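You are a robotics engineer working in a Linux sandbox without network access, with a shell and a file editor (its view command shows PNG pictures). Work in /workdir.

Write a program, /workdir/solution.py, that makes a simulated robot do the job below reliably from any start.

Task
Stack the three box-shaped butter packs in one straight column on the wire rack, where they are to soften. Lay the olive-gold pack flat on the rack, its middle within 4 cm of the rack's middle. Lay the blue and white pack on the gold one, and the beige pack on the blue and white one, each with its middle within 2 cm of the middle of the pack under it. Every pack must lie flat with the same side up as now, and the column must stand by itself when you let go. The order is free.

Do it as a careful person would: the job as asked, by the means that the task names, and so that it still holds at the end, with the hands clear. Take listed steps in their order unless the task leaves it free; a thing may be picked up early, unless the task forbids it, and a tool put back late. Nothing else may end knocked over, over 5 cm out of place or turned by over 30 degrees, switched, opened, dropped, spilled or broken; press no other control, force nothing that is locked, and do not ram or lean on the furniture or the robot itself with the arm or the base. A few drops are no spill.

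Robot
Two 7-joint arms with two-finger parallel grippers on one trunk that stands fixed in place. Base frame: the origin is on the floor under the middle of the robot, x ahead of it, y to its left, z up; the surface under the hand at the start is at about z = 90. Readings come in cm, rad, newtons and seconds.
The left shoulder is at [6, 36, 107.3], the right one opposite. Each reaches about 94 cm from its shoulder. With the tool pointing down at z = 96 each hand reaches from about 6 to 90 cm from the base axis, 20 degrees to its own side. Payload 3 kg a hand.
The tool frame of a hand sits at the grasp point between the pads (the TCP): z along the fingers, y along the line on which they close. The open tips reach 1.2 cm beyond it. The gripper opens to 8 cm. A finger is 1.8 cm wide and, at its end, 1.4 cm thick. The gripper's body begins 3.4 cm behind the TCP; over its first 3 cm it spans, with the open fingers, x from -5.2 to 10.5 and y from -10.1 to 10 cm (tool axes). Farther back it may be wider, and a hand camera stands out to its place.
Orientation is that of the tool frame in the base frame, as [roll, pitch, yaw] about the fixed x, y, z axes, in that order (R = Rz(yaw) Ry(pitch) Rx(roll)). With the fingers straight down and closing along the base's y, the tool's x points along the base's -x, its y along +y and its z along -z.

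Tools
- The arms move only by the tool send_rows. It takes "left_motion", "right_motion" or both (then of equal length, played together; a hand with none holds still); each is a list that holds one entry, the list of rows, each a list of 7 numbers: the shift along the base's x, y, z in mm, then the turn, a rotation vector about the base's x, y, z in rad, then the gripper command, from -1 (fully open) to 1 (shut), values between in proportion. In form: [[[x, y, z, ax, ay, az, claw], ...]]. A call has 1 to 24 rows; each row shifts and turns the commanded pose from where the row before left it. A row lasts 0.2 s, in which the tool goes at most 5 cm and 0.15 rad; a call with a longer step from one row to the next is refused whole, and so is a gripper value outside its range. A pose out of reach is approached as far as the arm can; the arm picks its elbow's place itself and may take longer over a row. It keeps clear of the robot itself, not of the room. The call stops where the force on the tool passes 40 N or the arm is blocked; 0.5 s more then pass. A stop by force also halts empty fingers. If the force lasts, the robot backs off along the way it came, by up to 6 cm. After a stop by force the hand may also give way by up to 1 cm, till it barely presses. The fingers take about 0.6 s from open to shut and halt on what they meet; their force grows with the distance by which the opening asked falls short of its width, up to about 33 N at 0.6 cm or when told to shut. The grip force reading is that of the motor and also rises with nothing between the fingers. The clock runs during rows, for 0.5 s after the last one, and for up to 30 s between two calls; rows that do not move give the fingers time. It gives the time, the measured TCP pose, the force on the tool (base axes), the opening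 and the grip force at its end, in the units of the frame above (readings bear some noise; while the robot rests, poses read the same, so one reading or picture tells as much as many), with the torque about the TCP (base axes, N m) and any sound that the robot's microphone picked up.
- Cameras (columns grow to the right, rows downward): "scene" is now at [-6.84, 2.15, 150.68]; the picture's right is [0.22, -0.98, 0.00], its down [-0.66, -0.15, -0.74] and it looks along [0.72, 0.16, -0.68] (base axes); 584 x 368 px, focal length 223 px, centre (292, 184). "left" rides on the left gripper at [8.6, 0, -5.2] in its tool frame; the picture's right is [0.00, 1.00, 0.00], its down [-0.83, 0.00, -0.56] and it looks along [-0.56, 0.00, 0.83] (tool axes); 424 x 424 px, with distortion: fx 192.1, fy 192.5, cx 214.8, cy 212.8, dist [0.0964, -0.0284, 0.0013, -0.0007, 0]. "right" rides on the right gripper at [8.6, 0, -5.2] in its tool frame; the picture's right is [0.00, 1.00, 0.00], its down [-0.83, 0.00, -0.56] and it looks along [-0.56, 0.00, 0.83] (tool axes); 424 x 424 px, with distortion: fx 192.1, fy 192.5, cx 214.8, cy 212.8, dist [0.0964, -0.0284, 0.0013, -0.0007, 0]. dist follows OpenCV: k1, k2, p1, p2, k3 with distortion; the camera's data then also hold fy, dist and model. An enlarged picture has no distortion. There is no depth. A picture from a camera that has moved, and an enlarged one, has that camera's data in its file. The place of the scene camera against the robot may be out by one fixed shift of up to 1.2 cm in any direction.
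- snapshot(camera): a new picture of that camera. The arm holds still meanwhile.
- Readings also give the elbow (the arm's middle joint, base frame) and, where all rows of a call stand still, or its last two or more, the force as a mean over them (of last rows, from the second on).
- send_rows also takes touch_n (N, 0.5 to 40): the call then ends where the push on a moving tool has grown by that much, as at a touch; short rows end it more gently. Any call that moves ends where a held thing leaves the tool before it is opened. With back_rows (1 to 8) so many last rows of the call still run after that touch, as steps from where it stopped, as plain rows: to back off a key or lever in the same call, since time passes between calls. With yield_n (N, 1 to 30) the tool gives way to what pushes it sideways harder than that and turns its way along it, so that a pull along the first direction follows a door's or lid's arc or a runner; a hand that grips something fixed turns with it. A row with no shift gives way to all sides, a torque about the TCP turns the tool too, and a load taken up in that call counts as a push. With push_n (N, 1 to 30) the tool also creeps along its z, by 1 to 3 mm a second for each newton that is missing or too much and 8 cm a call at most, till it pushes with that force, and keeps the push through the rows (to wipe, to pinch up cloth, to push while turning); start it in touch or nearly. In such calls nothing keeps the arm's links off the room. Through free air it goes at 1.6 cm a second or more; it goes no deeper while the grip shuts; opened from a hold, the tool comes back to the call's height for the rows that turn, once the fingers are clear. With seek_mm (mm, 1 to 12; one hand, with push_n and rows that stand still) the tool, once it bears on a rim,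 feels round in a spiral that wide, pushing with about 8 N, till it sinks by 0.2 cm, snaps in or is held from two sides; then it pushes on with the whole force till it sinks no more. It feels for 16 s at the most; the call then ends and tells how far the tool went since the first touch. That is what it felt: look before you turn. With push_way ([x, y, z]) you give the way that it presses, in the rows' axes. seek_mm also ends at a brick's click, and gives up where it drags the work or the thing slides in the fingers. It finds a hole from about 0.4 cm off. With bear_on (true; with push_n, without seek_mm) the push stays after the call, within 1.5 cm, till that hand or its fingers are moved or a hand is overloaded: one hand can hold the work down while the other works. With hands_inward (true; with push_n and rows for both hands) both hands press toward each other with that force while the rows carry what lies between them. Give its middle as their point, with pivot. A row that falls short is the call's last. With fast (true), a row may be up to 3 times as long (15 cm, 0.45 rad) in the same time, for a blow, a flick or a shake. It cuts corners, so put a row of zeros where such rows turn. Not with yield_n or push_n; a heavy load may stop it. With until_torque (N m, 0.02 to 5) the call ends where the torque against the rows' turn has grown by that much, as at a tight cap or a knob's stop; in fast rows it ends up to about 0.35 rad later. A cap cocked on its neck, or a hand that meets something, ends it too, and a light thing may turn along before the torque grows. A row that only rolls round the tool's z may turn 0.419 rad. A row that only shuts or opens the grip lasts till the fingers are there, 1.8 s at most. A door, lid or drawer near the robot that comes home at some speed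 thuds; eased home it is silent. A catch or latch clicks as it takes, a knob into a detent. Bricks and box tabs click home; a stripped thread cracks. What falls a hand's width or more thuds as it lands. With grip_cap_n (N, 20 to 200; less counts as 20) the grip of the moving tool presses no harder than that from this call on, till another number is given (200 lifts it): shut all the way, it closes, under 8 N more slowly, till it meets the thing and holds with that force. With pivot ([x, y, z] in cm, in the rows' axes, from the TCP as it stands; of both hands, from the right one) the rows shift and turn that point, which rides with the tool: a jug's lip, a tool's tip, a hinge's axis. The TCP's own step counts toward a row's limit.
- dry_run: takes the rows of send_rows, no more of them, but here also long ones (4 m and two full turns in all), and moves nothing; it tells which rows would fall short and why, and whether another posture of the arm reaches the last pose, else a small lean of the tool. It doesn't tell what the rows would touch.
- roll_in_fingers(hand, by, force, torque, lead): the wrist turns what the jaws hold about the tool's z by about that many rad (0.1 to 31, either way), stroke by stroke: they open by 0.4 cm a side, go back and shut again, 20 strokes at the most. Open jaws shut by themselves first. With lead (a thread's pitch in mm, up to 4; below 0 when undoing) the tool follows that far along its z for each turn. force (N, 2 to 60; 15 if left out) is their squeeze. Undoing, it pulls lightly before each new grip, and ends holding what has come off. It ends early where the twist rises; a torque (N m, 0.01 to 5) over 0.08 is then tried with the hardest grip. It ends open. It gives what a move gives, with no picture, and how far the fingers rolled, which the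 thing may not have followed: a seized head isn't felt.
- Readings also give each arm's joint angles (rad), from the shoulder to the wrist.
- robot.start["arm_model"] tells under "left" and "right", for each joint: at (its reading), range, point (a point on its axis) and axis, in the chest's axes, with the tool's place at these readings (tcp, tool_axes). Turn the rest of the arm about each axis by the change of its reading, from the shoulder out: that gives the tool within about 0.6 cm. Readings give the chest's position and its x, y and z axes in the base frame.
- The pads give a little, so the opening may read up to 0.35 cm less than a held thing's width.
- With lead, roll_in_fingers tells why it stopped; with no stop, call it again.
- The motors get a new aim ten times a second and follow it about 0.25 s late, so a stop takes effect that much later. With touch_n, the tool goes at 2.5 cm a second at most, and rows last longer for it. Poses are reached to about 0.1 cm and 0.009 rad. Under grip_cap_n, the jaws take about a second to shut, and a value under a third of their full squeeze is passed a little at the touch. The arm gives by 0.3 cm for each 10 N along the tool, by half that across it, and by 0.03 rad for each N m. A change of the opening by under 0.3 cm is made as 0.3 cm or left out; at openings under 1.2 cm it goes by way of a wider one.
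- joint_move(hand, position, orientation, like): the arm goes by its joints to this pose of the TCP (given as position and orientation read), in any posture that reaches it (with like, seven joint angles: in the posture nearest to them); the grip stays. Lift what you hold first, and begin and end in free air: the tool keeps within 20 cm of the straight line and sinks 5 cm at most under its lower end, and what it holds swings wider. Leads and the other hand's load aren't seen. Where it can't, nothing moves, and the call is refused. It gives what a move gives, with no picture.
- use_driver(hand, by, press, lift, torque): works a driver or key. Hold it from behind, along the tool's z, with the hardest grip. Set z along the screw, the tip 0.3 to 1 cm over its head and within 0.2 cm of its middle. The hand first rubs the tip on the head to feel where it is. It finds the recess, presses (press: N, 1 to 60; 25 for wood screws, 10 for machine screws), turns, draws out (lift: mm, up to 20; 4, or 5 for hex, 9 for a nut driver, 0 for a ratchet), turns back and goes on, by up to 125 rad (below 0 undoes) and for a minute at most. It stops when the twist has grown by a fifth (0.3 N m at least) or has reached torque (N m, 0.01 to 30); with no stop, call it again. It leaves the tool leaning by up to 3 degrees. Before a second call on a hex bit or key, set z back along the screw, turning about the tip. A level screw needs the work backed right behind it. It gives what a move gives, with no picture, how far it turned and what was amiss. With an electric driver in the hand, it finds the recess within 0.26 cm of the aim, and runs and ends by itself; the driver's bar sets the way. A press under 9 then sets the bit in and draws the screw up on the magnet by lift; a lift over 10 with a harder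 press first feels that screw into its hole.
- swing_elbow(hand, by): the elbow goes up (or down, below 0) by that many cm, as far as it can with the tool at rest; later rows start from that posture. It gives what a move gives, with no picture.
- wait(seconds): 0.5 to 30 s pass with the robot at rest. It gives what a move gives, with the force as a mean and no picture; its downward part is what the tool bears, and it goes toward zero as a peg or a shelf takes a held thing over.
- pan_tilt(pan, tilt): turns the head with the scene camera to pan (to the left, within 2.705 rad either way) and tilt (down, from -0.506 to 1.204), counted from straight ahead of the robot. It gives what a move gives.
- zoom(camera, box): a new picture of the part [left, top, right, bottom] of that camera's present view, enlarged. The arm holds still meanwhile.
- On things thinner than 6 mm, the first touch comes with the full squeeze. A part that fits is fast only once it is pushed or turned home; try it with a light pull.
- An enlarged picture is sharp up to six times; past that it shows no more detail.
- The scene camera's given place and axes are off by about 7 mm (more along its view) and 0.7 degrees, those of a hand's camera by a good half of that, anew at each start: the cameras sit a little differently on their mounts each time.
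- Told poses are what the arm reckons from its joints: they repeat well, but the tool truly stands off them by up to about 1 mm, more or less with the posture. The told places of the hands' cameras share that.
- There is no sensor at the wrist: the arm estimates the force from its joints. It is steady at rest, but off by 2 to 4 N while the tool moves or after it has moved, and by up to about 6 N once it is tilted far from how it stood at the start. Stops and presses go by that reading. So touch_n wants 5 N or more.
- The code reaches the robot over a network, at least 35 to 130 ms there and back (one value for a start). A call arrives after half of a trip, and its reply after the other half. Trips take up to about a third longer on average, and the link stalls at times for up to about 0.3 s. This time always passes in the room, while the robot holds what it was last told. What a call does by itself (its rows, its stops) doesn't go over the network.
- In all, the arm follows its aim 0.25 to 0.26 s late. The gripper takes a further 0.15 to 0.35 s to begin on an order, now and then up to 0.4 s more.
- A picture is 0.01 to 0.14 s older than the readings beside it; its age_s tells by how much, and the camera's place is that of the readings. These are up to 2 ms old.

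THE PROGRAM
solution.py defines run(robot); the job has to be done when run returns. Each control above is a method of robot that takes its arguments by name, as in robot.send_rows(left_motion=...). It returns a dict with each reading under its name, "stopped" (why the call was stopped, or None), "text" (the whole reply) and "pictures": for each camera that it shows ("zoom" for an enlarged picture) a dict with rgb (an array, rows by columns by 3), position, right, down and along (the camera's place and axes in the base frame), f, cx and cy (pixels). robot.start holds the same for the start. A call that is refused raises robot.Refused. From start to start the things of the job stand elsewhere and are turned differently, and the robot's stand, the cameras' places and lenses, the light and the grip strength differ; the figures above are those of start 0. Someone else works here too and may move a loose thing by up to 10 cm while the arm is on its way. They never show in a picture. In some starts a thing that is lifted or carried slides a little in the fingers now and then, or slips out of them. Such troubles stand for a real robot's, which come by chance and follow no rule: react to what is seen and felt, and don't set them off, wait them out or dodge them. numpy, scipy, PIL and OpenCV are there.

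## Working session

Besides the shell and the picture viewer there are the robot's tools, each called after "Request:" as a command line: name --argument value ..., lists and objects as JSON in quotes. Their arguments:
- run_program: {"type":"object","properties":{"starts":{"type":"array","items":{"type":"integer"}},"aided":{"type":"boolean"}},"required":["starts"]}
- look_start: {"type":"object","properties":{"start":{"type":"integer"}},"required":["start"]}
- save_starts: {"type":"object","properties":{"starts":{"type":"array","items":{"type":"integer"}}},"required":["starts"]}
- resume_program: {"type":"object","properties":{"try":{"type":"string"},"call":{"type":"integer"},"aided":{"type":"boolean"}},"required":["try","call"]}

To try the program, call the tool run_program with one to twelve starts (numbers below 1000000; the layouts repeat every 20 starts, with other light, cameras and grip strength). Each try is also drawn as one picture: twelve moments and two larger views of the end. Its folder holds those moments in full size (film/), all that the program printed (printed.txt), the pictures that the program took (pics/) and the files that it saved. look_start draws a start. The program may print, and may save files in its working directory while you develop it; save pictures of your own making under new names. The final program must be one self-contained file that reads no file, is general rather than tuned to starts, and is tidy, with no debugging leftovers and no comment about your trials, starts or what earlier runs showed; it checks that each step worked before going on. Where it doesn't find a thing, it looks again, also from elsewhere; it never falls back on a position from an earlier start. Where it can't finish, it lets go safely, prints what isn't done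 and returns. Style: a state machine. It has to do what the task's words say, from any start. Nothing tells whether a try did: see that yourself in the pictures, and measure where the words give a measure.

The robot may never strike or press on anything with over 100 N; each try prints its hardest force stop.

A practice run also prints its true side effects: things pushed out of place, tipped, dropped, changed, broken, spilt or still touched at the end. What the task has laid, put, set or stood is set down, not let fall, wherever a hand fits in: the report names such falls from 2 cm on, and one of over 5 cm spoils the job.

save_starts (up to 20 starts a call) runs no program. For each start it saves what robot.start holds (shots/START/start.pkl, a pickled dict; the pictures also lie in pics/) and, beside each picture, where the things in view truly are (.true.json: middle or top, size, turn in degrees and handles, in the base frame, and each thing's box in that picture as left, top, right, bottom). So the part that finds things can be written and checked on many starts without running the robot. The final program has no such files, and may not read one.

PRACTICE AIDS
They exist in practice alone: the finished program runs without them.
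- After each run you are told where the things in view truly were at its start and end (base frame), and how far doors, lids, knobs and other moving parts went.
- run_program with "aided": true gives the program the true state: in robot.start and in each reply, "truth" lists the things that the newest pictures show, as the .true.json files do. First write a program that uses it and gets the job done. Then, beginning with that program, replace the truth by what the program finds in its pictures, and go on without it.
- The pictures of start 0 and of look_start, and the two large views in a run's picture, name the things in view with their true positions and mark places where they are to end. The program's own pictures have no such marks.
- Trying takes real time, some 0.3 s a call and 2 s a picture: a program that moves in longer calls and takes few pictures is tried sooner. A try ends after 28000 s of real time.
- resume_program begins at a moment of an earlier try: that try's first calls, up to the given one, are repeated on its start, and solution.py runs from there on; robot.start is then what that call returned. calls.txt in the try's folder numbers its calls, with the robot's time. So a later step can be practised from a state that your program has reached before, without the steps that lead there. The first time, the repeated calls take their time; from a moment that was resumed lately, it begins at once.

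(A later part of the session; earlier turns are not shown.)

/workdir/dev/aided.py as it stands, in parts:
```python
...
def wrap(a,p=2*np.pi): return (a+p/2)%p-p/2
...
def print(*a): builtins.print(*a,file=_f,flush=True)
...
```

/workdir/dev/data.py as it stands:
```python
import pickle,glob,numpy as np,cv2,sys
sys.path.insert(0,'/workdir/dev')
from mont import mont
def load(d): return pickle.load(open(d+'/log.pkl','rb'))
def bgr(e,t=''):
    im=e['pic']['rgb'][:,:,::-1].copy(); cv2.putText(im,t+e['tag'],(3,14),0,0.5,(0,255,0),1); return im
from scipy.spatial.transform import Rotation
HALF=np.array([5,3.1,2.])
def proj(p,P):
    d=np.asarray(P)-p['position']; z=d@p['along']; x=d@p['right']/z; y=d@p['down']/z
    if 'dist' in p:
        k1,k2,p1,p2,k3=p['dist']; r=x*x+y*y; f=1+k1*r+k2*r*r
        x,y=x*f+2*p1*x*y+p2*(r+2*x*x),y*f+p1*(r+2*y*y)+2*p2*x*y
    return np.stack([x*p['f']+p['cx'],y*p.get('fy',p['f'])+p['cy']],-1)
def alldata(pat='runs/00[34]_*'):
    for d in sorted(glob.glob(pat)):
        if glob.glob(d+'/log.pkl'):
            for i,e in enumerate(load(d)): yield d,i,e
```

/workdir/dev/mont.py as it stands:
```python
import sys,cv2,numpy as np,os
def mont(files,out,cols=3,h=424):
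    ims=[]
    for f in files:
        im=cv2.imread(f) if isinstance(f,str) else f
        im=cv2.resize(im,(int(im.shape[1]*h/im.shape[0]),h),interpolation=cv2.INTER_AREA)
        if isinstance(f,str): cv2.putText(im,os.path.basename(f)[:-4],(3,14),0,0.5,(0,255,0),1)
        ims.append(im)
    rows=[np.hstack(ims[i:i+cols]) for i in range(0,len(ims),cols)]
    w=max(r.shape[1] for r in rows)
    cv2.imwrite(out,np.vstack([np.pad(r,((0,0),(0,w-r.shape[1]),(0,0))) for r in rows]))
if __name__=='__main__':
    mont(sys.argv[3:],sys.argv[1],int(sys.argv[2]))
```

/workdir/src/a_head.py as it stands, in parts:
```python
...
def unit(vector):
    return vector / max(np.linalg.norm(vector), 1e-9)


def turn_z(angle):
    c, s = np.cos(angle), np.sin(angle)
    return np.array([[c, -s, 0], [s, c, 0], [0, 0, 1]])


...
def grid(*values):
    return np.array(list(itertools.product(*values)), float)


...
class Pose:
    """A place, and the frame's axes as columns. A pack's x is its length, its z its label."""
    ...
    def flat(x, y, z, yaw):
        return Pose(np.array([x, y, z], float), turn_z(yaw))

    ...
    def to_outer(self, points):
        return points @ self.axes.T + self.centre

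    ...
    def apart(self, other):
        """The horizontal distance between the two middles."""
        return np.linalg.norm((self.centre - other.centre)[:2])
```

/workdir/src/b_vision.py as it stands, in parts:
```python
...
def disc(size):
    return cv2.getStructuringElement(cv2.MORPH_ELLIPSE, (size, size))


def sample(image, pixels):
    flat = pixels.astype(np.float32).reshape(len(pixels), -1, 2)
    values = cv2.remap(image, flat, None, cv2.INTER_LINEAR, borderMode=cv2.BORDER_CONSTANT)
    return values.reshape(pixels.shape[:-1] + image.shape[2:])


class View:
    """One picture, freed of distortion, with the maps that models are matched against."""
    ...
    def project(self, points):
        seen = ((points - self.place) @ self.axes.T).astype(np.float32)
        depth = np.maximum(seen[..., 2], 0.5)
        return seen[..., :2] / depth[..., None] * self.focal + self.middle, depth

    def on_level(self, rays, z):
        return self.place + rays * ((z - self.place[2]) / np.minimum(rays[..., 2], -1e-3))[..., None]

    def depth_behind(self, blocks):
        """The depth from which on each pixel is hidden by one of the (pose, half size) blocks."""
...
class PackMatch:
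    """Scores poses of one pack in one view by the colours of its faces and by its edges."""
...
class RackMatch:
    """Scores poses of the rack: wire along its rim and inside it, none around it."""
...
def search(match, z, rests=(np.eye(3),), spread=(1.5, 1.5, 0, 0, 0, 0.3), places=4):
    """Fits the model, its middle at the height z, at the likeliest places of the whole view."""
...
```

View /workdir/dev/a.png

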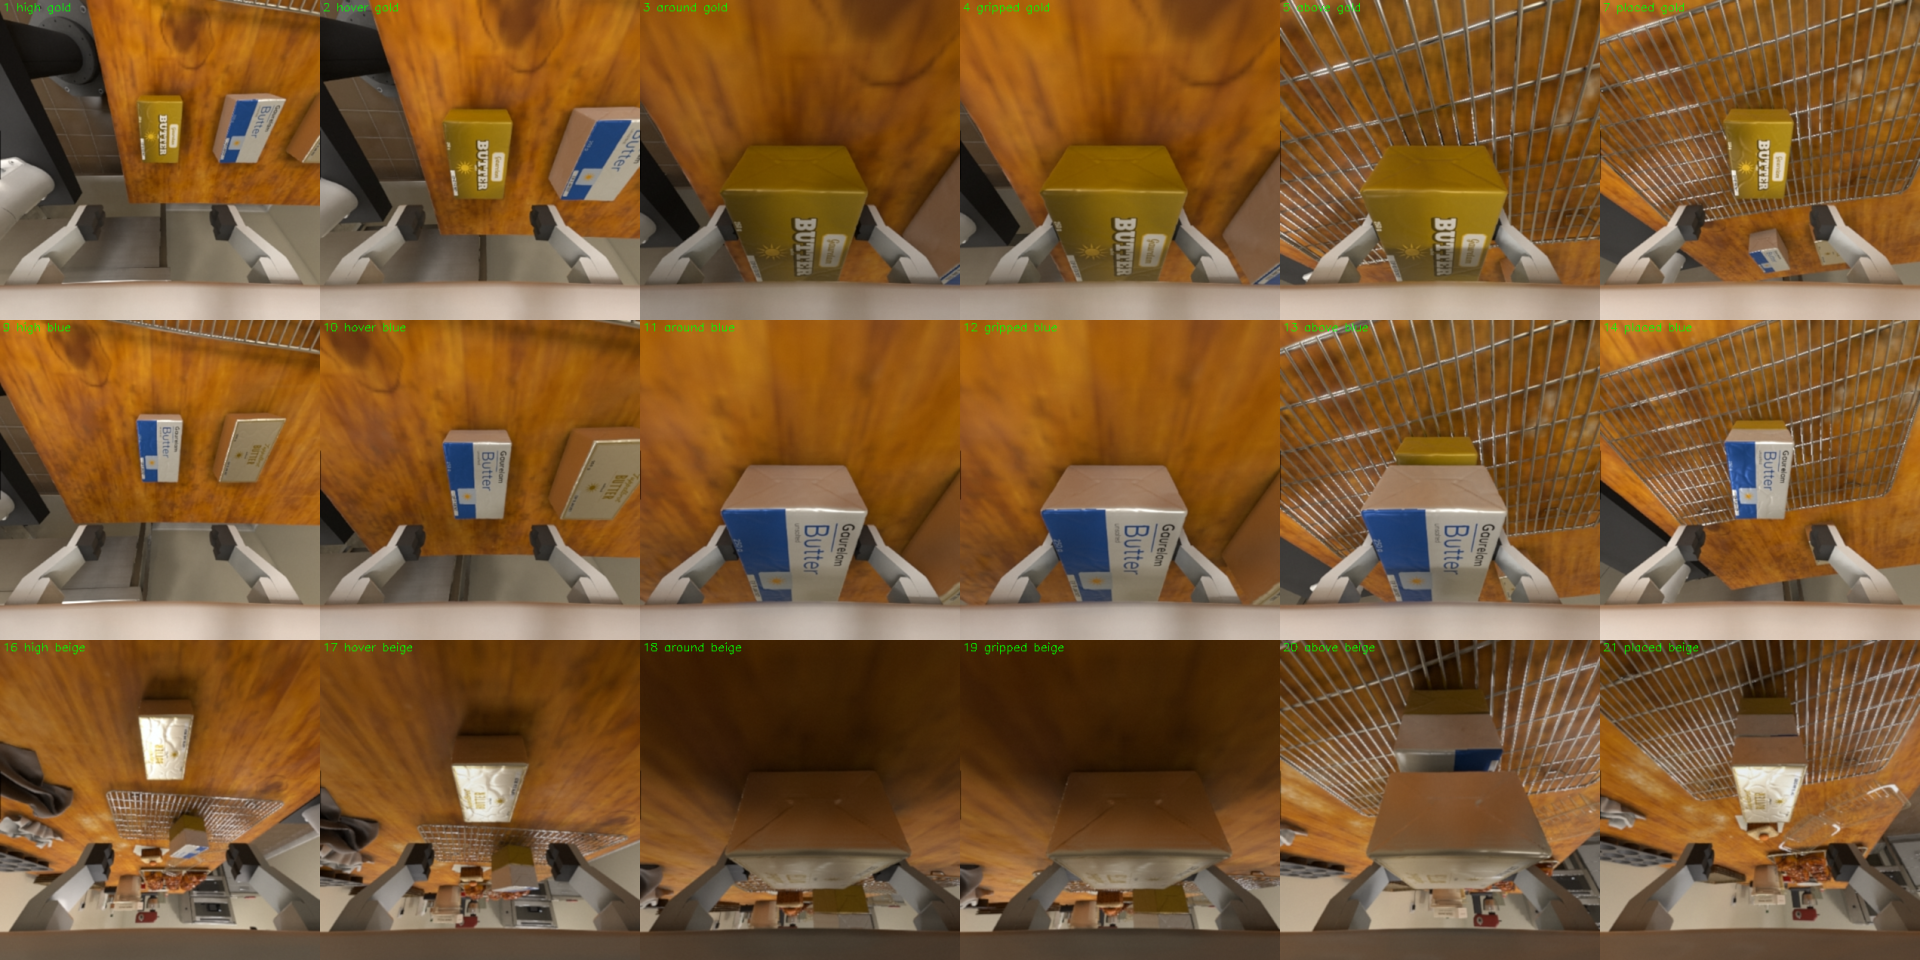

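View /workdir/start0/pics/000_scene.png

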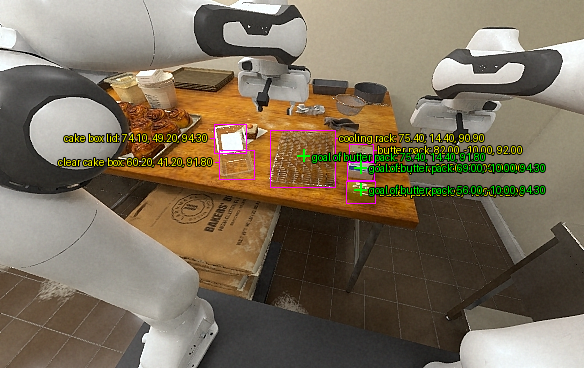

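```bash
cd /workdir && cat > dev/common.py <<'E'
from data import *
import time,multiprocessing as mp
cv2.setNumThreads(1)
exec(open('src/a_head.py').read()+open('src/b_vision.py').read())
def tp(t): return Pose.flat(*t['centre'],np.radians(t['yaw']))
def tool_pose(e):
    s=e['cam']; return Pose(np.array(e['r'][s+'_position']),Rotation.from_euler('xyz',e['r'][s+'_orientation']).as_matrix())
def hand_blocks(tool,opening):
    parts=[((0,0,-6),(4.0,11,2.6))]
    for side in(-1,1):
        parts+=[((0,side*(opening/2+1.0),-0.3),(1.1,1.0,1.6)),((0,side*(opening/2+3),-2.4),(1.3,2.6,1.2))]
    return [(tool@Pose(np.array(c,float),np.eye(3)),np.array(h,float)) for c,h in parts]
def und(pic):
    rgb=np.ascontiguousarray(pic['rgb'])
    if 'dist' in pic:
        K=np.array([[pic['f'],0,pic['cx']],[0,pic['fy'],pic['cy']],[0,0,1]]); rgb=cv2.undistort(rgb,K,np.array(pic['dist'],float))
    return rgb[:,:,::-1].copy()
def draw(im,v,pose,half,col):
    C=grid([-1,1],[-1,1],[-1,1]); P=v.project(pose.to_outer(C*half))[0]
    for i in range(8):
        for j in range(i):
            if np.abs(C[i]-C[j]).sum()==2: cv2.line(im,tuple(np.round(P[i]*16).astype(int).tolist()),tuple(np.round(P[j]*16).astype(int).tolist()),col,1,cv2.LINE_AA,4)
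E
cat > dev/v2.py <<'E'
from common import *
ims=[]
for d,ii in(('runs/006_start12',(2,4,17)),('runs/004_start8',(2,4,10))):
    L=load(d)
    for i in ii:
        e=L[i]
        if e['cam']=='scene': continue
        v=View(e['pic']); im=und(e['pic']); dep=v.depth_behind(hand_blocks(tool_pose(e),e['r'][e['cam']+'_opening']))
        m=(dep<100).astype(np.uint8); im[cv2.morphologyEx(m,cv2.MORPH_GRADIENT,disc(3))>0]=(0,255,0); ims.append(im)
mont(ims,'dev/a.png',3,500)
E
python3 dev/v2.py
```

```text
(no output)
```

View /workdir/dev/a.png

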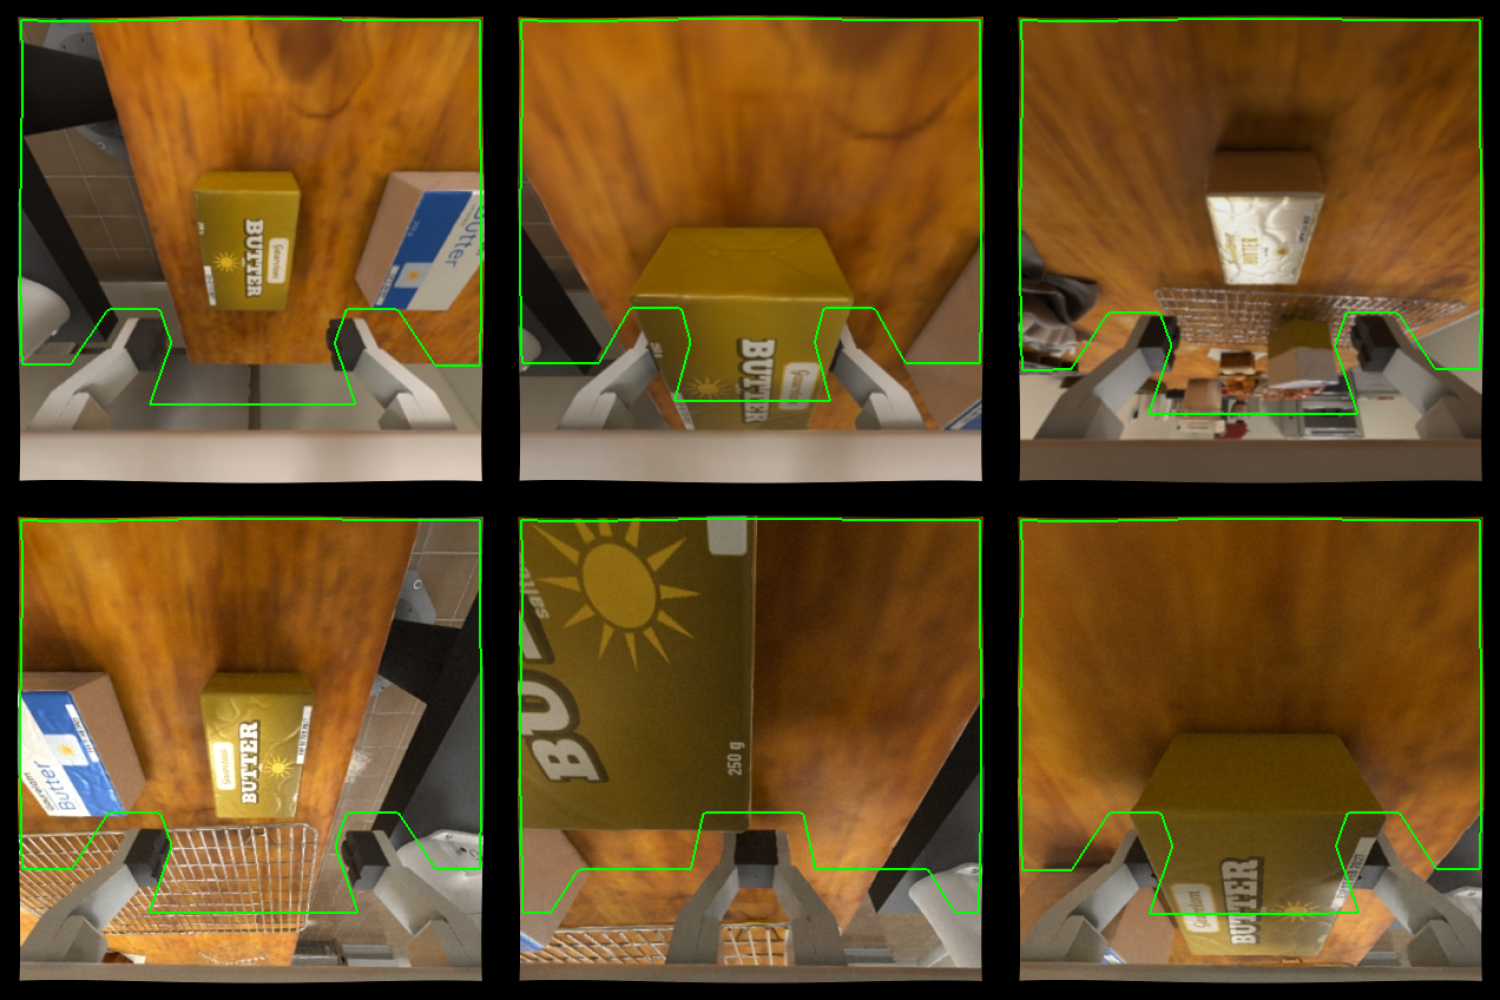

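```bash
cd /workdir && sed -i 's/(4.0,11,2.6)/(3.2,11,2.6)/; s/(1.3,2.6,1.2)/(1.1,2.6,1.0)/' dev/common.py && cat > dev/t_hand.py <<'E'
from common import *
def one(d):
  R=[]; rng=np.random.default_rng(1)
  for i,e in enumerate(load(d)):
    if e['cam']=='scene': continue
    tag,k=e['tag'].split()
    t0=time.time()
    v=View(e['pic']); tool=tool_pose(e); op=e['r'][e['cam']+'_opening']; blocks=hand_blocks(tool,op); T=tp(e['packs'][k])
    if tag in('high','hover','placed','lost2'):
        seed=Pose(T.centre+np.r_[rng.uniform(-2,2,2),0],turn_z(rng.uniform(-.1,.1))@T.axes)
        f=fit(PackMatch(v,k,blocks),[seed],(2.5,2.5,0,0,0,.2))
    elif tag=='around':
        seed=Pose(T.centre+np.r_[rng.uniform(-.5,.5,2),0],turn_z(rng.uniform(-.05,.05))@T.axes)
        f=fit(PackMatch(v,k,blocks),[seed],(1.5,1.5,0,0,0,.15))
    else:
        if op<5.5: continue
        seed=Pose(T.centre+tool.axes@np.r_[rng.uniform(-.5,.5),0,rng.uniform(-.3,.3)],T.axes)
        f=fit(PackMatch(v,k,blocks),[seed],(1,.3,.6,0,.1,.02),tool.axes)
    lean=np.degrees(np.arccos(-tool.axes[2,2])); H=turn_z(np.arctan2(-tool.axes[0,0],1*0)*0+np.arctan2(-tool.axes[0,1],tool.axes[1,1]))
    dd=H.T@(f.pose.centre-T.centre)
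    R.append((d[5:],i,tag,k,lean,*dd,wrap(f.pose.yaw-T.yaw,np.pi)/DEG,f.pose.tilt/DEG,f.score,f.quality,f.shown,time.time()-t0,f.pose))
  return R
if __name__=='__main__':
    R=sum(mp.Pool(2).map(one,sorted(glob.glob('runs/00[346]_*'))),[]); pickle.dump([r[:-1]+((r[-1].centre,r[-1].axes),) for r in R],open('dev/R.pkl','wb'))
    np.set_printoptions(suppress=True,linewidth=200)
    for tag in('high','hover','around','gripped','above','placed','lost2'):
      for k in ORDER:
        A=np.array([r[5:-1] for r in R if r[2]==tag and r[3]==k])
        if len(A): print(tag,k,len(A),'med',np.median(A[:,:5],0).round(2),'max',np.abs(A[:,:5]).max(0).round(2),'score',np.percentile(A[:,5],[0,50]).round(2),'q',np.percentile(A[:,6],[0,50]).round(2),'t',A[:,8].mean().round(2))
    for r in R:
        if np.linalg.norm(r[5:8])>1.0 or abs(r[8])>4 or r[11]<.6: print(*r[:4],np.round(r[4:-2],2))
E
time OMP_NUM_THREADS=1 python3 dev/t_hand.py
```

```text
high gold 34 med [ 0.1  -0.05  0.    0.23  0.  ] max [0.82 0.71 0.   1.72 0.  ] score [0.73 0.82] q [0.77 0.84] t 0.3
high blue 26 med [ 0.03 -0.03  0.    0.33  0.  ] max [0.86 0.51 0.   2.83 0.  ] score [0.81 0.91] q [0.87 0.92] t 0.3
high beige 34 med [-0.01  0.02  0.   -0.01  0.  ] max [0.79 0.55 0.   2.08 0.  ] score [0.73 0.8 ] q [0.77 0.82] t 0.3
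hover gold 34 med [ 0.08 -0.09  0.    0.11  0.  ] max [0.71 0.62 0.   1.65 0.  ] score [0.61 0.78] q [0.66 0.82] t 0.3
hover blue 26 med [ 0.08 -0.01  0.    0.22  0.  ] max [1.53 1.27 0.   4.87 0.  ] score [0.68 0.87] q [0.72 0.9 ] t 0.3
hover beige 34 med [-0.02  0.05  0.   -0.69  0.  ] max [0.74 1.82 0.   3.62 0.  ] score [0.63 0.76] q [0.66 0.79] t 0.3
around gold 30 med [ 0.16 -0.1   0.   -0.48  0.  ] max [ 1.96  1.57  0.   12.18  0.  ] score [0.5  0.58] q [0.53 0.67] t 0.31
around blue 24 med [ 0.09 -0.04  0.    0.35  0.  ] max [ 1.15  1.09  0.   18.46  0.  ] score [0.5  0.62] q [0.55 0.71] t 0.31
around beige 32 med [0.1  0.03 0.   0.03 0.  ] max [ 0.93  1.68  0.   19.64  0.  ] score [0.48 0.57] q [0.51 0.64] t 0.32
gripped gold 27 med [ 0.23 -0.11 -0.29 -0.01  1.33] max [1.06 0.52 1.31 1.7  6.42] score [0.57 0.67] q [0.64 0.79] t 0.35
gripped blue 24 med [ 0.2  -0.05 -0.37  0.18  1.11] max [0.98 0.53 1.18 1.07 4.72] score [0.6  0.75] q [0.71 0.85] t 0.34
gripped beige 32 med [ 0.32  0.04 -0.32  0.03  1.35] max [0.98 0.56 0.94 0.81 2.46] score [0.66 0.71] q [0.7  0.76] t 0.34
above gold 22 med [ 0.25 -0.08 -0.12  0.12  1.07] max [0.99 0.64 1.35 2.02 2.87] score [0.57 0.63] q [0.65 0.72] t 0.34
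above blue 22 med [ 0.23 -0.04 -0.26  0.4   0.9 ] max [1.01 0.44 1.54 1.37 2.76] score [0.68 0.74] q [0.78 0.84] t 0.34
above beige 28 med [ 0.35 -0.01 -0.41 -0.06  1.5 ] max [1.02 0.55 0.88 1.63 7.56] score [0.61 0.7 ] q [0.64 0.76] t 0.35
placed gold 22 med [ 0.09 -0.09  0.    0.25  0.  ] max [0.81 0.72 0.   1.76 0.  ] score [0.63 0.75] q [0.67 0.78] t 0.31
placed blue 22 med [ 0.09 -0.05  0.    0.03  0.  ] max [0.71 0.76 0.   3.63 0.  ] score [0.68 0.85] q [0.72 0.88] t 0.31
placed beige 28 med [-0.05  0.03  0.   -0.5   0.  ] max [1.07 0.6  0.   4.36 0.  ] score [0.65 0.77] q [0.69 0.8 ] t 0.3
lost2 gold 8 med [ 0.06 -0.12  0.   -0.1   0.  ] max [0.46 0.3  0.   1.04 0.  ] score [0.7  0.82] q [0.82 0.85] t 0.3
lost2 blue 2 med [-0.02  0.1   0.   -0.32  0.  ] max [0.32 0.2  0.   0.85 0.  ] score [0.87 0.89] q [0.9  0.91] t 0.31
lost2 beige 4 med [0.18 0.17 0.   0.11 0.  ] max [0.28 0.46 0.   1.31 0.  ] score [0.76 0.8 ] q [0.8  0.83] t 0.3
003_start7 31 around beige [20.    0.17  0.18  0.   -1.16  0.    0.52  0.56  1.  ]
003_start7 41 placedhigh beige [20.    0.79 -0.06 -0.8  -0.88  2.82  0.84  0.86  1.  ]
004_start1 3 around gold [ 0.35  1.1  -0.    0.    0.15  0.    0.61  0.74  0.4 ]
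004_start2 12 around gold [ 0.15 -0.23  0.8   0.   12.18  0.    0.58  0.67  0.75]
004_start2 46 hover beige [19.88 -0.74 -1.82  0.    0.93  0.    0.73  0.79  1.  ]
004_start2 70 above beige [ 0.27 -0.3   0.38 -0.88 -1.63  4.26  0.65  0.69  0.81]
004_start2 73 placed beige [ 0.19 -1.07  0.21  0.   -0.5   0.    0.78  0.81  1.  ]
004_start2 74 placedhigh beige [ 0.27  0.37  0.32 -1.27 -0.08  9.81  0.81  0.83  1.  ]
004_start5 16 hover blue [10.31  1.53  0.2   0.    0.22  0.    0.85  0.89  1.  ]
004_start5 34 around beige [ 20.11  -0.06  -0.65   0.   -10.58   0.     0.58   0.61   0.99]
004_start6 13 placedhigh gold [10.09  0.65 -0.   -0.9   0.69  0.45  0.81  0.83  1.  ]
004_start6 17 around blue [10.03  0.05  0.89  0.   17.02  0.    0.56  0.6   0.96]
004_start6 24 around blue [9.8  0.17 0.51 0.   4.43 0.   0.6  0.63 1.  ]
004_start6 38 around beige [ 10.31  -0.    -1.04   0.   -19.64   0.     0.56   0.61   0.93]
004_start6 45 around beige [ 9.97  0.51 -0.45  0.   -8.66  0.    0.52  0.56  0.96]
004_start6 52 around beige [10.2  -0.38 -0.42  0.    1.55  0.    0.54  0.58  1.  ]
004_start6 62 placedhigh beige [10.43  0.57  0.01 -0.89 -0.29  2.34  0.79  0.81  1.  ]
004_start8 24 around blue [ 0.24  0.47 -0.12  0.   -4.51  0.    0.62  0.74  0.77]
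004_start9 17 around blue [ 9.92 -0.24 -0.17  0.   -8.67  0.    0.61  0.65  1.  ]
004_start9 31 around beige [ 9.97 -0.03  0.34  0.    2.35  0.    0.54  0.58  1.  ]
006_start11 3 around gold [ 0.15  1.96 -1.57  0.   -4.43  0.    0.5   0.53  0.68]
006_start11 5 above gold [ 0.27 -0.08  0.26  1.35 -0.31  0.47  0.61  0.76  0.68]
006_start11 10 hover blue [ 0.36  0.29  1.27  0.   -1.65  0.    0.68  0.72  1.  ]
006_start11 13 hover blue [0.02 0.1  0.71 0.   4.87 0.   0.7  0.74 1.  ]
006_start11 14 around blue [ 0.03  1.15 -0.38  0.   11.86  0.    0.5   0.55  0.72]
006_start11 16 above blue [ 0.09 -0.11  0.31  1.54  0.62  1.3   0.68  0.88  0.66]
006_start11 21 around beige [10.31  0.93  0.2   0.    5.38  0.    0.54  0.58  0.87]
006_start11 22 gripped beige [10.31  0.98 -0.13 -0.38  0.18  1.88  0.7   0.73  0.93]
006_start11 23 above beige [10.43  1.02 -0.14 -0.37 -0.25  1.64  0.76  0.79  0.93]
006_start12 4 gripped gold [ 0.23  1.06 -0.17 -1.31  1.16  1.25  0.7   0.77  0.76]
006_start12 5 above gold [ 0.19  0.99 -0.22 -1.    0.44  0.11  0.66  0.72  0.78]
006_start12 11 around blue [0.09 0.86 0.11 0.   7.28 0.   0.56 0.65 0.76]
006_start12 12 gripped blue [ 0.15  0.98 -0.29 -1.18  0.29  1.68  0.79  0.88  0.78]
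006_start12 13 above blue [ 0.34  1.01 -0.25 -1.01  0.84  0.41  0.76  0.85  0.77]
006_start12 18 around beige [19.83 -0.39 -0.84  0.   -0.78  0.    0.48  0.52  0.97]
006_start12 21 placed beige [20.   -0.26  0.21  0.   -4.36  0.    0.7   0.74  1.  ]
006_start13 3 around gold [ 0.27 -0.01 -0.42  0.   -8.43  0.    0.56  0.65  0.76]
006_start13 32 above beige [ 0.12  0.46  0.55 -0.76  0.24  2.5   0.67  0.74  0.77]
006_start14 3 around gold [ 0.35  0.17  0.09  0.   10.87  0.    0.54  0.62  0.78]
006_start14 5 above gold [ 0.3   0.63 -0.07 -1.22  1.4   1.05  0.68  0.75  0.77]
006_start14 11 around blue [  0.02   0.1   -1.09   0.   -18.46   0.     0.58   0.69   0.74]
006_start14 12 gripped blue [ 0.09  0.6  -0.23 -1.11  0.58  2.09  0.77  0.86  0.78]
006_start14 13 above blue [ 0.09  0.53 -0.15 -1.07  1.08  2.26  0.74  0.83  0.76]
006_start14 18 around beige [20.   -0.2   0.07  0.   -4.86  0.    0.51  0.56  1.  ]
006_start15 14 around blue [ 0.24  0.09 -0.63  0.   -8.98  0.    0.63  0.73  0.77]
006_start15 21 around beige [ 19.6    0.19  -0.94   0.   -12.67   0.     0.48   0.51   0.96]
006_start16 21 around beige [19.88 -0.5  -1.55  0.   -7.96  0.    0.49  0.52  0.94]
006_start17 3 around gold [ 0.47  1.26 -0.26  0.   -4.48  0.    0.51  0.69  0.33]
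006_start17 9 around gold [ 0.12 -0.07  0.4   0.   -7.33  0.    0.52  0.58  0.78]
006_start17 10 gripped gold [ 0.15 -0.73 -0.08  0.9  -0.11  0.81  0.65  0.8   0.72]
006_start17 11 above gold [ 0.24 -0.76 -0.09  0.97 -1.12  0.39  0.62  0.73  0.74]
006_start17 17 around blue [ 9.91  0.14 -0.58  0.   13.5   0.    0.57  0.61  0.85]
006_start17 18 gripped blue [ 9.91 -0.87 -0.01  0.66  0.09  4.01  0.71  0.8   0.81]
006_start17 19 above blue [ 9.91 -0.84 -0.05  0.69 -0.01  0.16  0.72  0.8   0.8 ]
006_start17 24 around beige [19.88  0.2  -0.25  0.   -1.44  0.    0.51  0.54  1.  ]
006_start18 6 around gold [ 0.09  0.41 -0.54  0.   -5.32  0.    0.55  0.63  0.76]
006_start18 8 above gold [ 0.12  0.69 -0.   -1.12  1.42  2.87  0.64  0.72  0.75]
006_start18 14 around blue [  0.27   0.27  -0.87   0.   -14.52   0.     0.62   0.73   0.74]
006_start18 21 around beige [20.    0.2   0.3   0.    2.46  0.    0.53  0.57  1.  ]
006_start18 28 around beige [ 0.24  0.3  -0.72  0.   -7.58  0.    0.57  0.67  0.76]
006_start18 29 gripped beige [ 0.24  0.73 -0.19 -0.94  0.77  0.43  0.69  0.81  0.72]
006_start19 14 around blue [  0.15   0.36  -0.64   0.   -10.3    0.     0.61   0.72   0.75]
006_start20 18 around beige [20.4  -0.21 -1.68  0.   -5.79  0.    0.49  0.53  0.94]
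006_start20 19 gripped beige [20.4   0.78 -0.23 -0.75 -0.03  1.4   0.75  0.78  0.95]
006_start20 20 above beige [19.88  0.7  -0.16 -0.77  1.    0.75  0.74  0.77  0.94]
006_start27 3 around gold [10.2   0.03 -0.85  0.   -4.92  0.    0.51  0.56  0.93]
006_start27 18 around beige [19.94  0.22  0.57  0.    6.7   0.    0.48  0.53  1.  ]
006_start27 25 around beige [ 0.24 -0.44 -0.15  0.   -5.27  0.    0.58  0.65  0.79]
real	1m48.196s
user	3m21.483s
sys	0m2.178s
```

```bash
cd /workdir && cat > dev/t_track.py <<'E'
from common import *
def one(d):
  R=[]; rng=np.random.default_rng(1)
  L=load(d); shift=None
  for i,e in enumerate(L):
    if e['tag']!='survey': continue
    T={k:tp(e['packs'][k]) for k in ORDER}
    if shift is None:
        v=View(e['pic']); shift=T['gold'].centre-search(PackMatch(v,'gold'),92)[0].pose.centre
        rk=search(RackMatch(View(e['pic'],shift)),90.9,spread=(3,3,0,0,0,.3),places=4); Tr=tp(e['rack'])
        R.append((d[5:],i,'rack',*(rk[0].pose.centre-Tr.centre)[:2],wrap(rk[0].pose.yaw-Tr.yaw,np.pi)/DEG,rk[0].score,rk[0].quality,max([g.score for g in rk if g.pose.apart(rk[0].pose)>3]+[0])))
    v=View(e['pic'],shift)
    est={k:Pose(T[k].centre+np.r_[rng.uniform(-1,1,2),0],T[k].axes) for k in ORDER}; F={}
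    for k in sorted(ORDER,key=lambda k:-T[k].centre[2]):
        F[k]=fit(PackMatch(v,k,[(est[j],PACK_HALF) for j in F]),[est[k]],(2,2,0,0,0,.1)); est[k]=F[k].pose
    for a,b in(('gold','blue'),('blue','beige')):
        if T[b].centre[2]-T[a].centre[2]>3 and T[a].apart(T[b])<3:
            dd=(est[b].centre-est[a].centre)-(T[b].centre-T[a].centre)
            R.append((d[5:],i,a+'-'+b,*dd[:2],wrap(est[a].yaw-T[a].yaw,np.pi)/DEG,F[a].quality,F[a].shown,F[b].quality))
    if T['gold'].centre[2]>93:
        Tr=tp(e['rack']); f=fit(RackMatch(v,[(p,PACK_HALF) for p in est.values()]),[Tr],(2.5,2.5,0,0,0,.1))
        dd=(est['gold'].centre-f.pose.centre)-(T['gold'].centre-Tr.centre)
        R.append((d[5:],i,'rack-gold',*dd[:2],wrap(f.pose.yaw-Tr.yaw,np.pi)/DEG,f.quality,f.shown,F['gold'].quality))
  return R
if __name__=='__main__':
    R=sum(mp.Pool(2).map(one,sorted(glob.glob('runs/00[346]_*'))),[])
    np.set_printoptions(suppress=True,linewidth=200)
    for k in('rack','rack-gold','gold-blue','blue-beige'):
        A=np.array([r[3:] for r in R if r[2]==k]); print(k,len(A)); print(np.percentile(A,[0,10,50,90,100],axis=0).round(2))
    for r in R:
        if np.hypot(*r[3:5])>(1.8 if 'rack' in r[2] else .8) or abs(r[5])>5 or r[6]<.66: print(*r[:3],np.round(r[3:],2))
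E
time OMP_NUM_THREADS=1 python3 dev/t_track.py
```

```text
rack 22
[[-0.7  -1.25 -5.42  0.66  0.66  0.  ]
 [-0.66 -0.36 -1.21  0.73  0.73  0.58]
 [-0.44 -0.11 -0.22  0.86  0.85  0.6 ]
 [ 0.14  0.26  0.59  0.94  0.93  0.64]
 [ 1.21  0.27  1.38  0.95  0.94  0.66]]
rack-gold 83
[[-0.89 -0.14 -4.96  0.66  0.84  0.74]
 [-0.28 -0.02 -0.82  0.7   0.86  0.78]
 [ 0.32  0.08 -0.13  0.86  1.    0.8 ]
 [ 0.63  0.22  1.09  0.93  1.    0.82]
 [ 1.01  0.73  2.38  0.95  1.    0.84]]
gold-blue 56
[[-0.17 -0.2  -2.75  0.74  0.44  0.79]
 [-0.13 -0.05 -0.65  0.77  0.47  0.82]
 [ 0.04  0.05  0.12  0.8   0.48  0.86]
 [ 0.43  0.16  1.03  0.82  0.5   0.88]
 [ 0.7   0.3   1.86  0.84  0.53  0.9 ]]
blue-beige 21
[[-0.4  -0.41 -1.61  0.79  0.43  0.6 ]
 [-0.16 -0.11 -0.5   0.8   0.47  0.7 ]
 [ 0.1  -0.    0.35  0.83  0.48  0.83]
 [ 0.45  0.1   1.62  0.86  0.49  0.85]
 [ 0.65  0.26  2.16  0.87  0.65  0.86]]
006_start18 0 rack [-0.7  -1.25 -5.42  0.66  0.66  0.66]
006_start18 11 rack-gold [ 0.44  0.7  -4.94  0.66  1.    0.82]
006_start18 18 rack-gold [ 0.32  0.73 -4.96  0.66  1.    0.8 ]
real	1m0.476s
user	1m48.236s
sys	0m1.273s
```

```bash
cd /workdir && cat > dev/v3.py <<'E'
from common import *
ims=[]
for d in('runs/006_start11','runs/006_start14','runs/006_start18'):
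    e=[e for e in load(d) if e['tag']=='survey'][-1]; v=View(e['pic'])
    m=PackMatch(v,'beige'); r=RackMatch(v)
    g=lambda a:cv2.cvtColor((np.clip(a,0,1)*255).astype(np.uint8),cv2.COLOR_GRAY2BGR)
    ims+=[und(e['pic']),g(m.label),g(r.wire)]
    print(e['pic']['rgb'].shape,e['pic']['f'])
mont(ims,'dev/a.png',3,400)
E
python3 dev/v3.py
```

```text
(368, 584, 3) 622.2
(368, 584, 3) 620.6
(368, 584, 3) 621.9
```

View /workdir/dev/a.png

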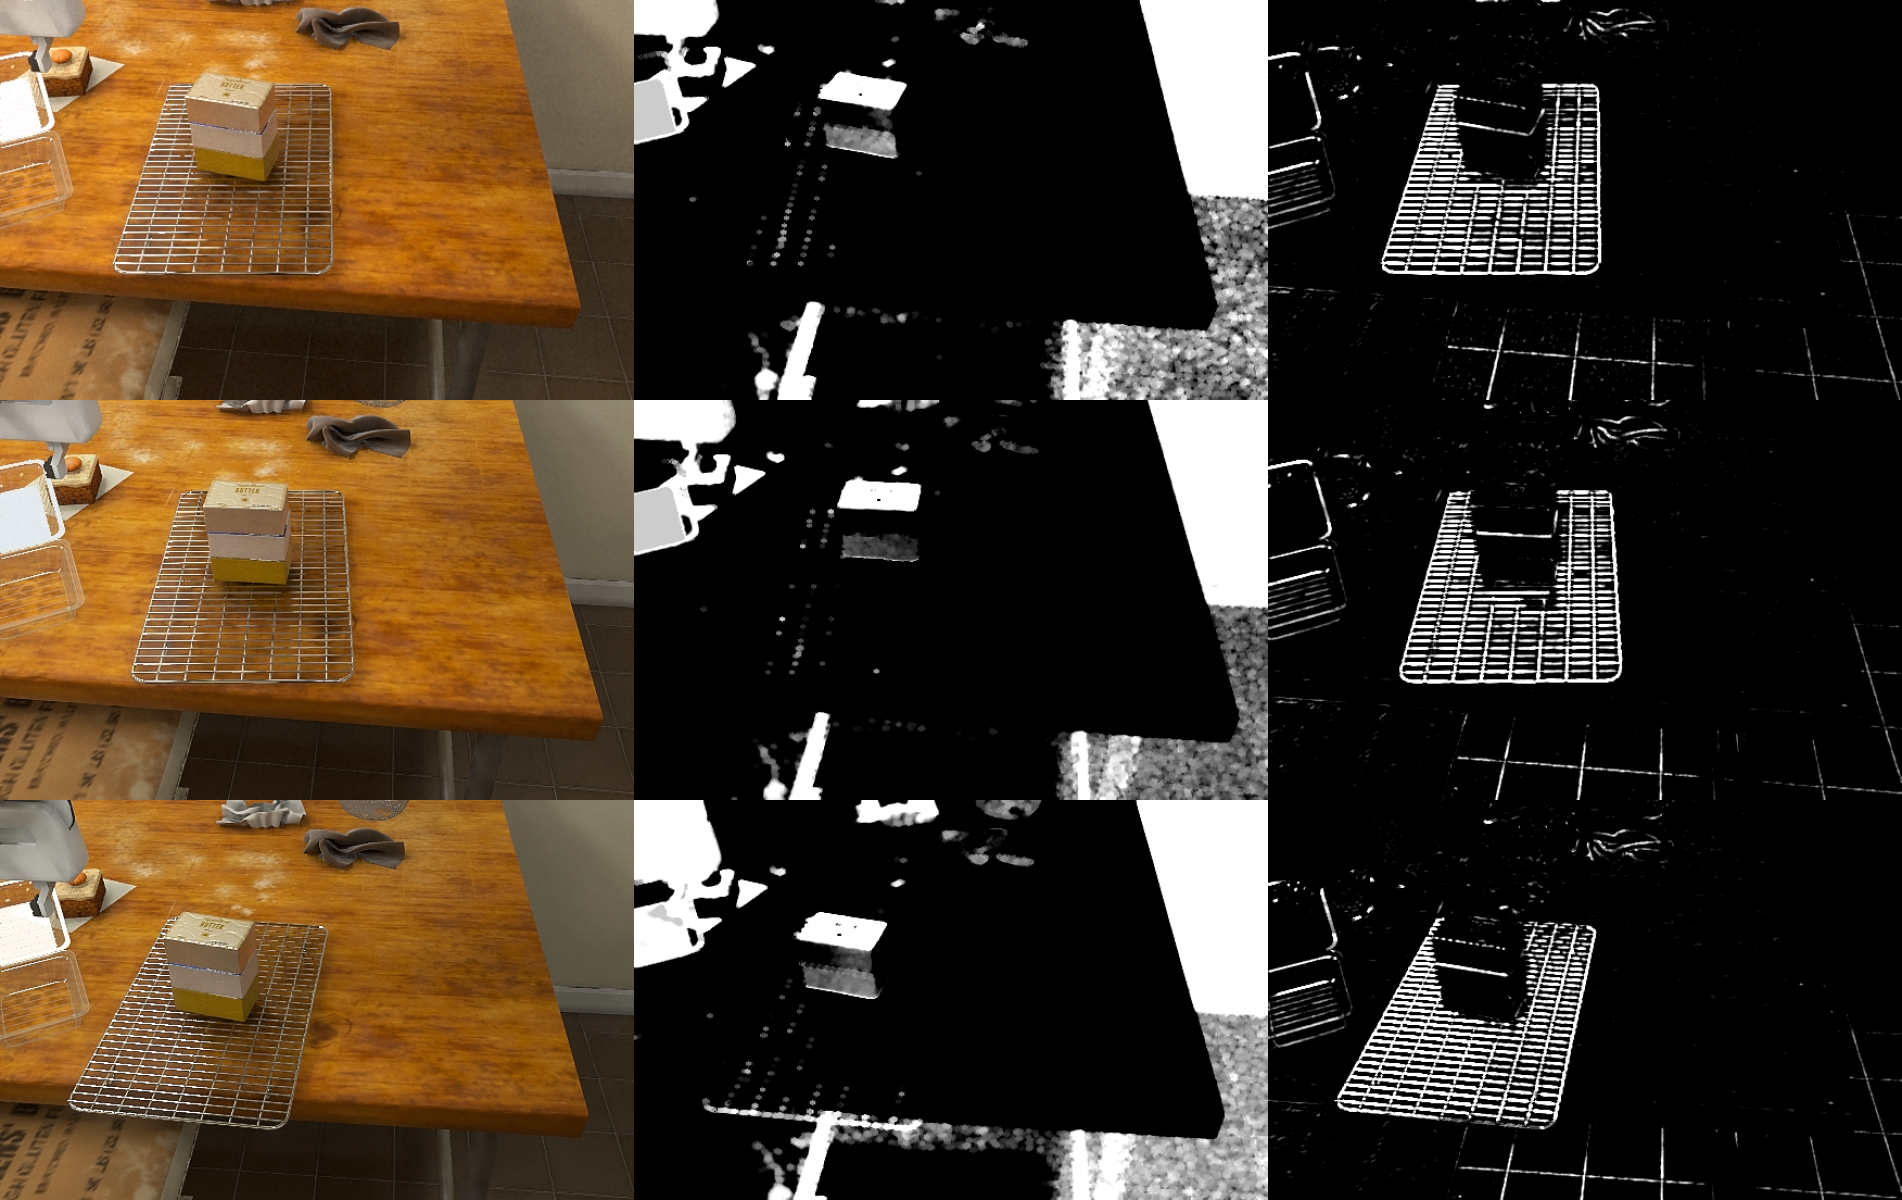

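```bash
cd /workdir && cat > dev/v4.py <<'E'
from common import *
np.set_printoptions(suppress=True,linewidth=200,precision=2)
for d in sorted(glob.glob('runs/006_*')):
    L=load(d); e=[e for e in L if e['tag']=='survey'][-1]; v=View(L[0]['pic'])
    shift=tp(L[0]['packs']['gold']).centre-search(PackMatch(v,'gold'),92)[0].pose.centre
    v=View(e['pic'],shift); out=[]
    for k in ORDER:
        T=tp(e['packs'][k]); T=fit(PackMatch(v,k),[T],(1,1,0,0,0,.03)).pose
        fc=np.argmax([unit(v.place-T.centre)@T.axes@n for n in NORMALS[:4]])
        px=v.project(T.to_outer(FACES[fc]))[0]; out.append(np.median(sample(v.colour,px[None])[0],0))
    Tr=tp(e['rack']); bl=[(tp(p),PACK_HALF) for p in e['packs'].values()]
    f=fit(RackMatch(v,bl),[Tr],(2.5,2.5,0,0,0,.1)); g=fit(RackMatch(v,bl),[Tr],(2.5,2.5,2.5,0,0,.1))
    print(d,*out,'|',f.pose.centre-Tr.centre,round(wrap(f.pose.yaw-Tr.yaw)/DEG,1),round(f.quality,2),'|',v.on_level(g.pose.centre-v.place,90.9)-Tr.centre,round(g.pose.centre[2]-90.9,1),round(wrap(g.pose.yaw-Tr.yaw)/DEG,1),round(g.quality,2))
E
python3 dev/v4.py
```

```text
runs/006_start10 [0.15 0.26] [0.28 0.8 ] [0.11 0.62] | [-0.46 -0.17  0.  ] 0.5 0.89 | [-0.76 -0.17  0.  ] -1.1 -0.0 0.94
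runs/006_start11 [0.16 0.12] [0.33 0.83] [0.24 0.73] | [1.22 0.22 0.  ] -0.5 0.94 | [1.36 0.3  0.  ] 0.5 -0.7 0.95
runs/006_start12 [0.16 0.2 ] [0.29 0.79] [0.14 0.64] | [-0.1  -0.12  0.  ] -0.2 0.95 | [-0.15 -0.14  0.  ] -0.4 -0.1 0.96
runs/006_start13 [0.15 0.17] [0.3  0.85] [0.13 0.67] | [-0.53  0.33  0.  ] 0.3 0.9 | [-0.29  0.32  0.  ] 0.8 0.5 0.91
runs/006_start14 [0.15 0.12] [0.31 0.84] [0.2  0.73] | [1.14 0.28 0.  ] -1.0 0.91 | [0.07 0.26 0.  ] 0.8 -0.7 0.95
runs/006_start15 [0.16 0.14] [0.27 0.8 ] [0.13 0.62] | [-0.39 -0.32  0.  ] 0.4 0.8 | [-0.89 -0.4   0.  ] -1.5 -0.6 0.9
runs/006_start16 [0.15 0.14] [0.29 0.8 ] [0.16 0.67] | [-0.51 -0.27  0.  ] 1.0 0.76 | [-1.14 -0.33  0.  ] -1.9 0.2 0.9
runs/006_start17 [0.15 0.19] [0.29 0.82] [0.1  0.61] | [-0.36 -0.2   0.  ] -0.3 0.82 | [-0.6  -0.18  0.  ] -1.1 -0.2 0.88
runs/006_start18 [0.19 0.23] [0.33 0.85] [0.27 0.75] | [ 0.01 -0.82  0.  ] 0.9 0.71 | [-0.11 -1.16  0.  ] -4.1 -0.7 0.92
runs/006_start19 [0.17 0.14] [0.31 0.83] [0.19 0.71] | [-0.3  -0.11  0.  ] 0.1 0.85 | [-0.54 -0.15  0.  ] -1.0 -0.0 0.89
runs/006_start20 [0.17 0.15] [0.3  0.83] [0.14 0.64] | [-0.19  0.07  0.  ] -0.8 0.95 | [-0.1   0.07  0.  ] 0.3 -0.6 0.95
runs/006_start27 [0.14 0.13] [0.26 0.81] [0.05 0.57] | [-0.6   0.12  0.  ] 0.3 0.95 | [-0.63  0.11  0.  ] -0.2 0.3 0.95
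```

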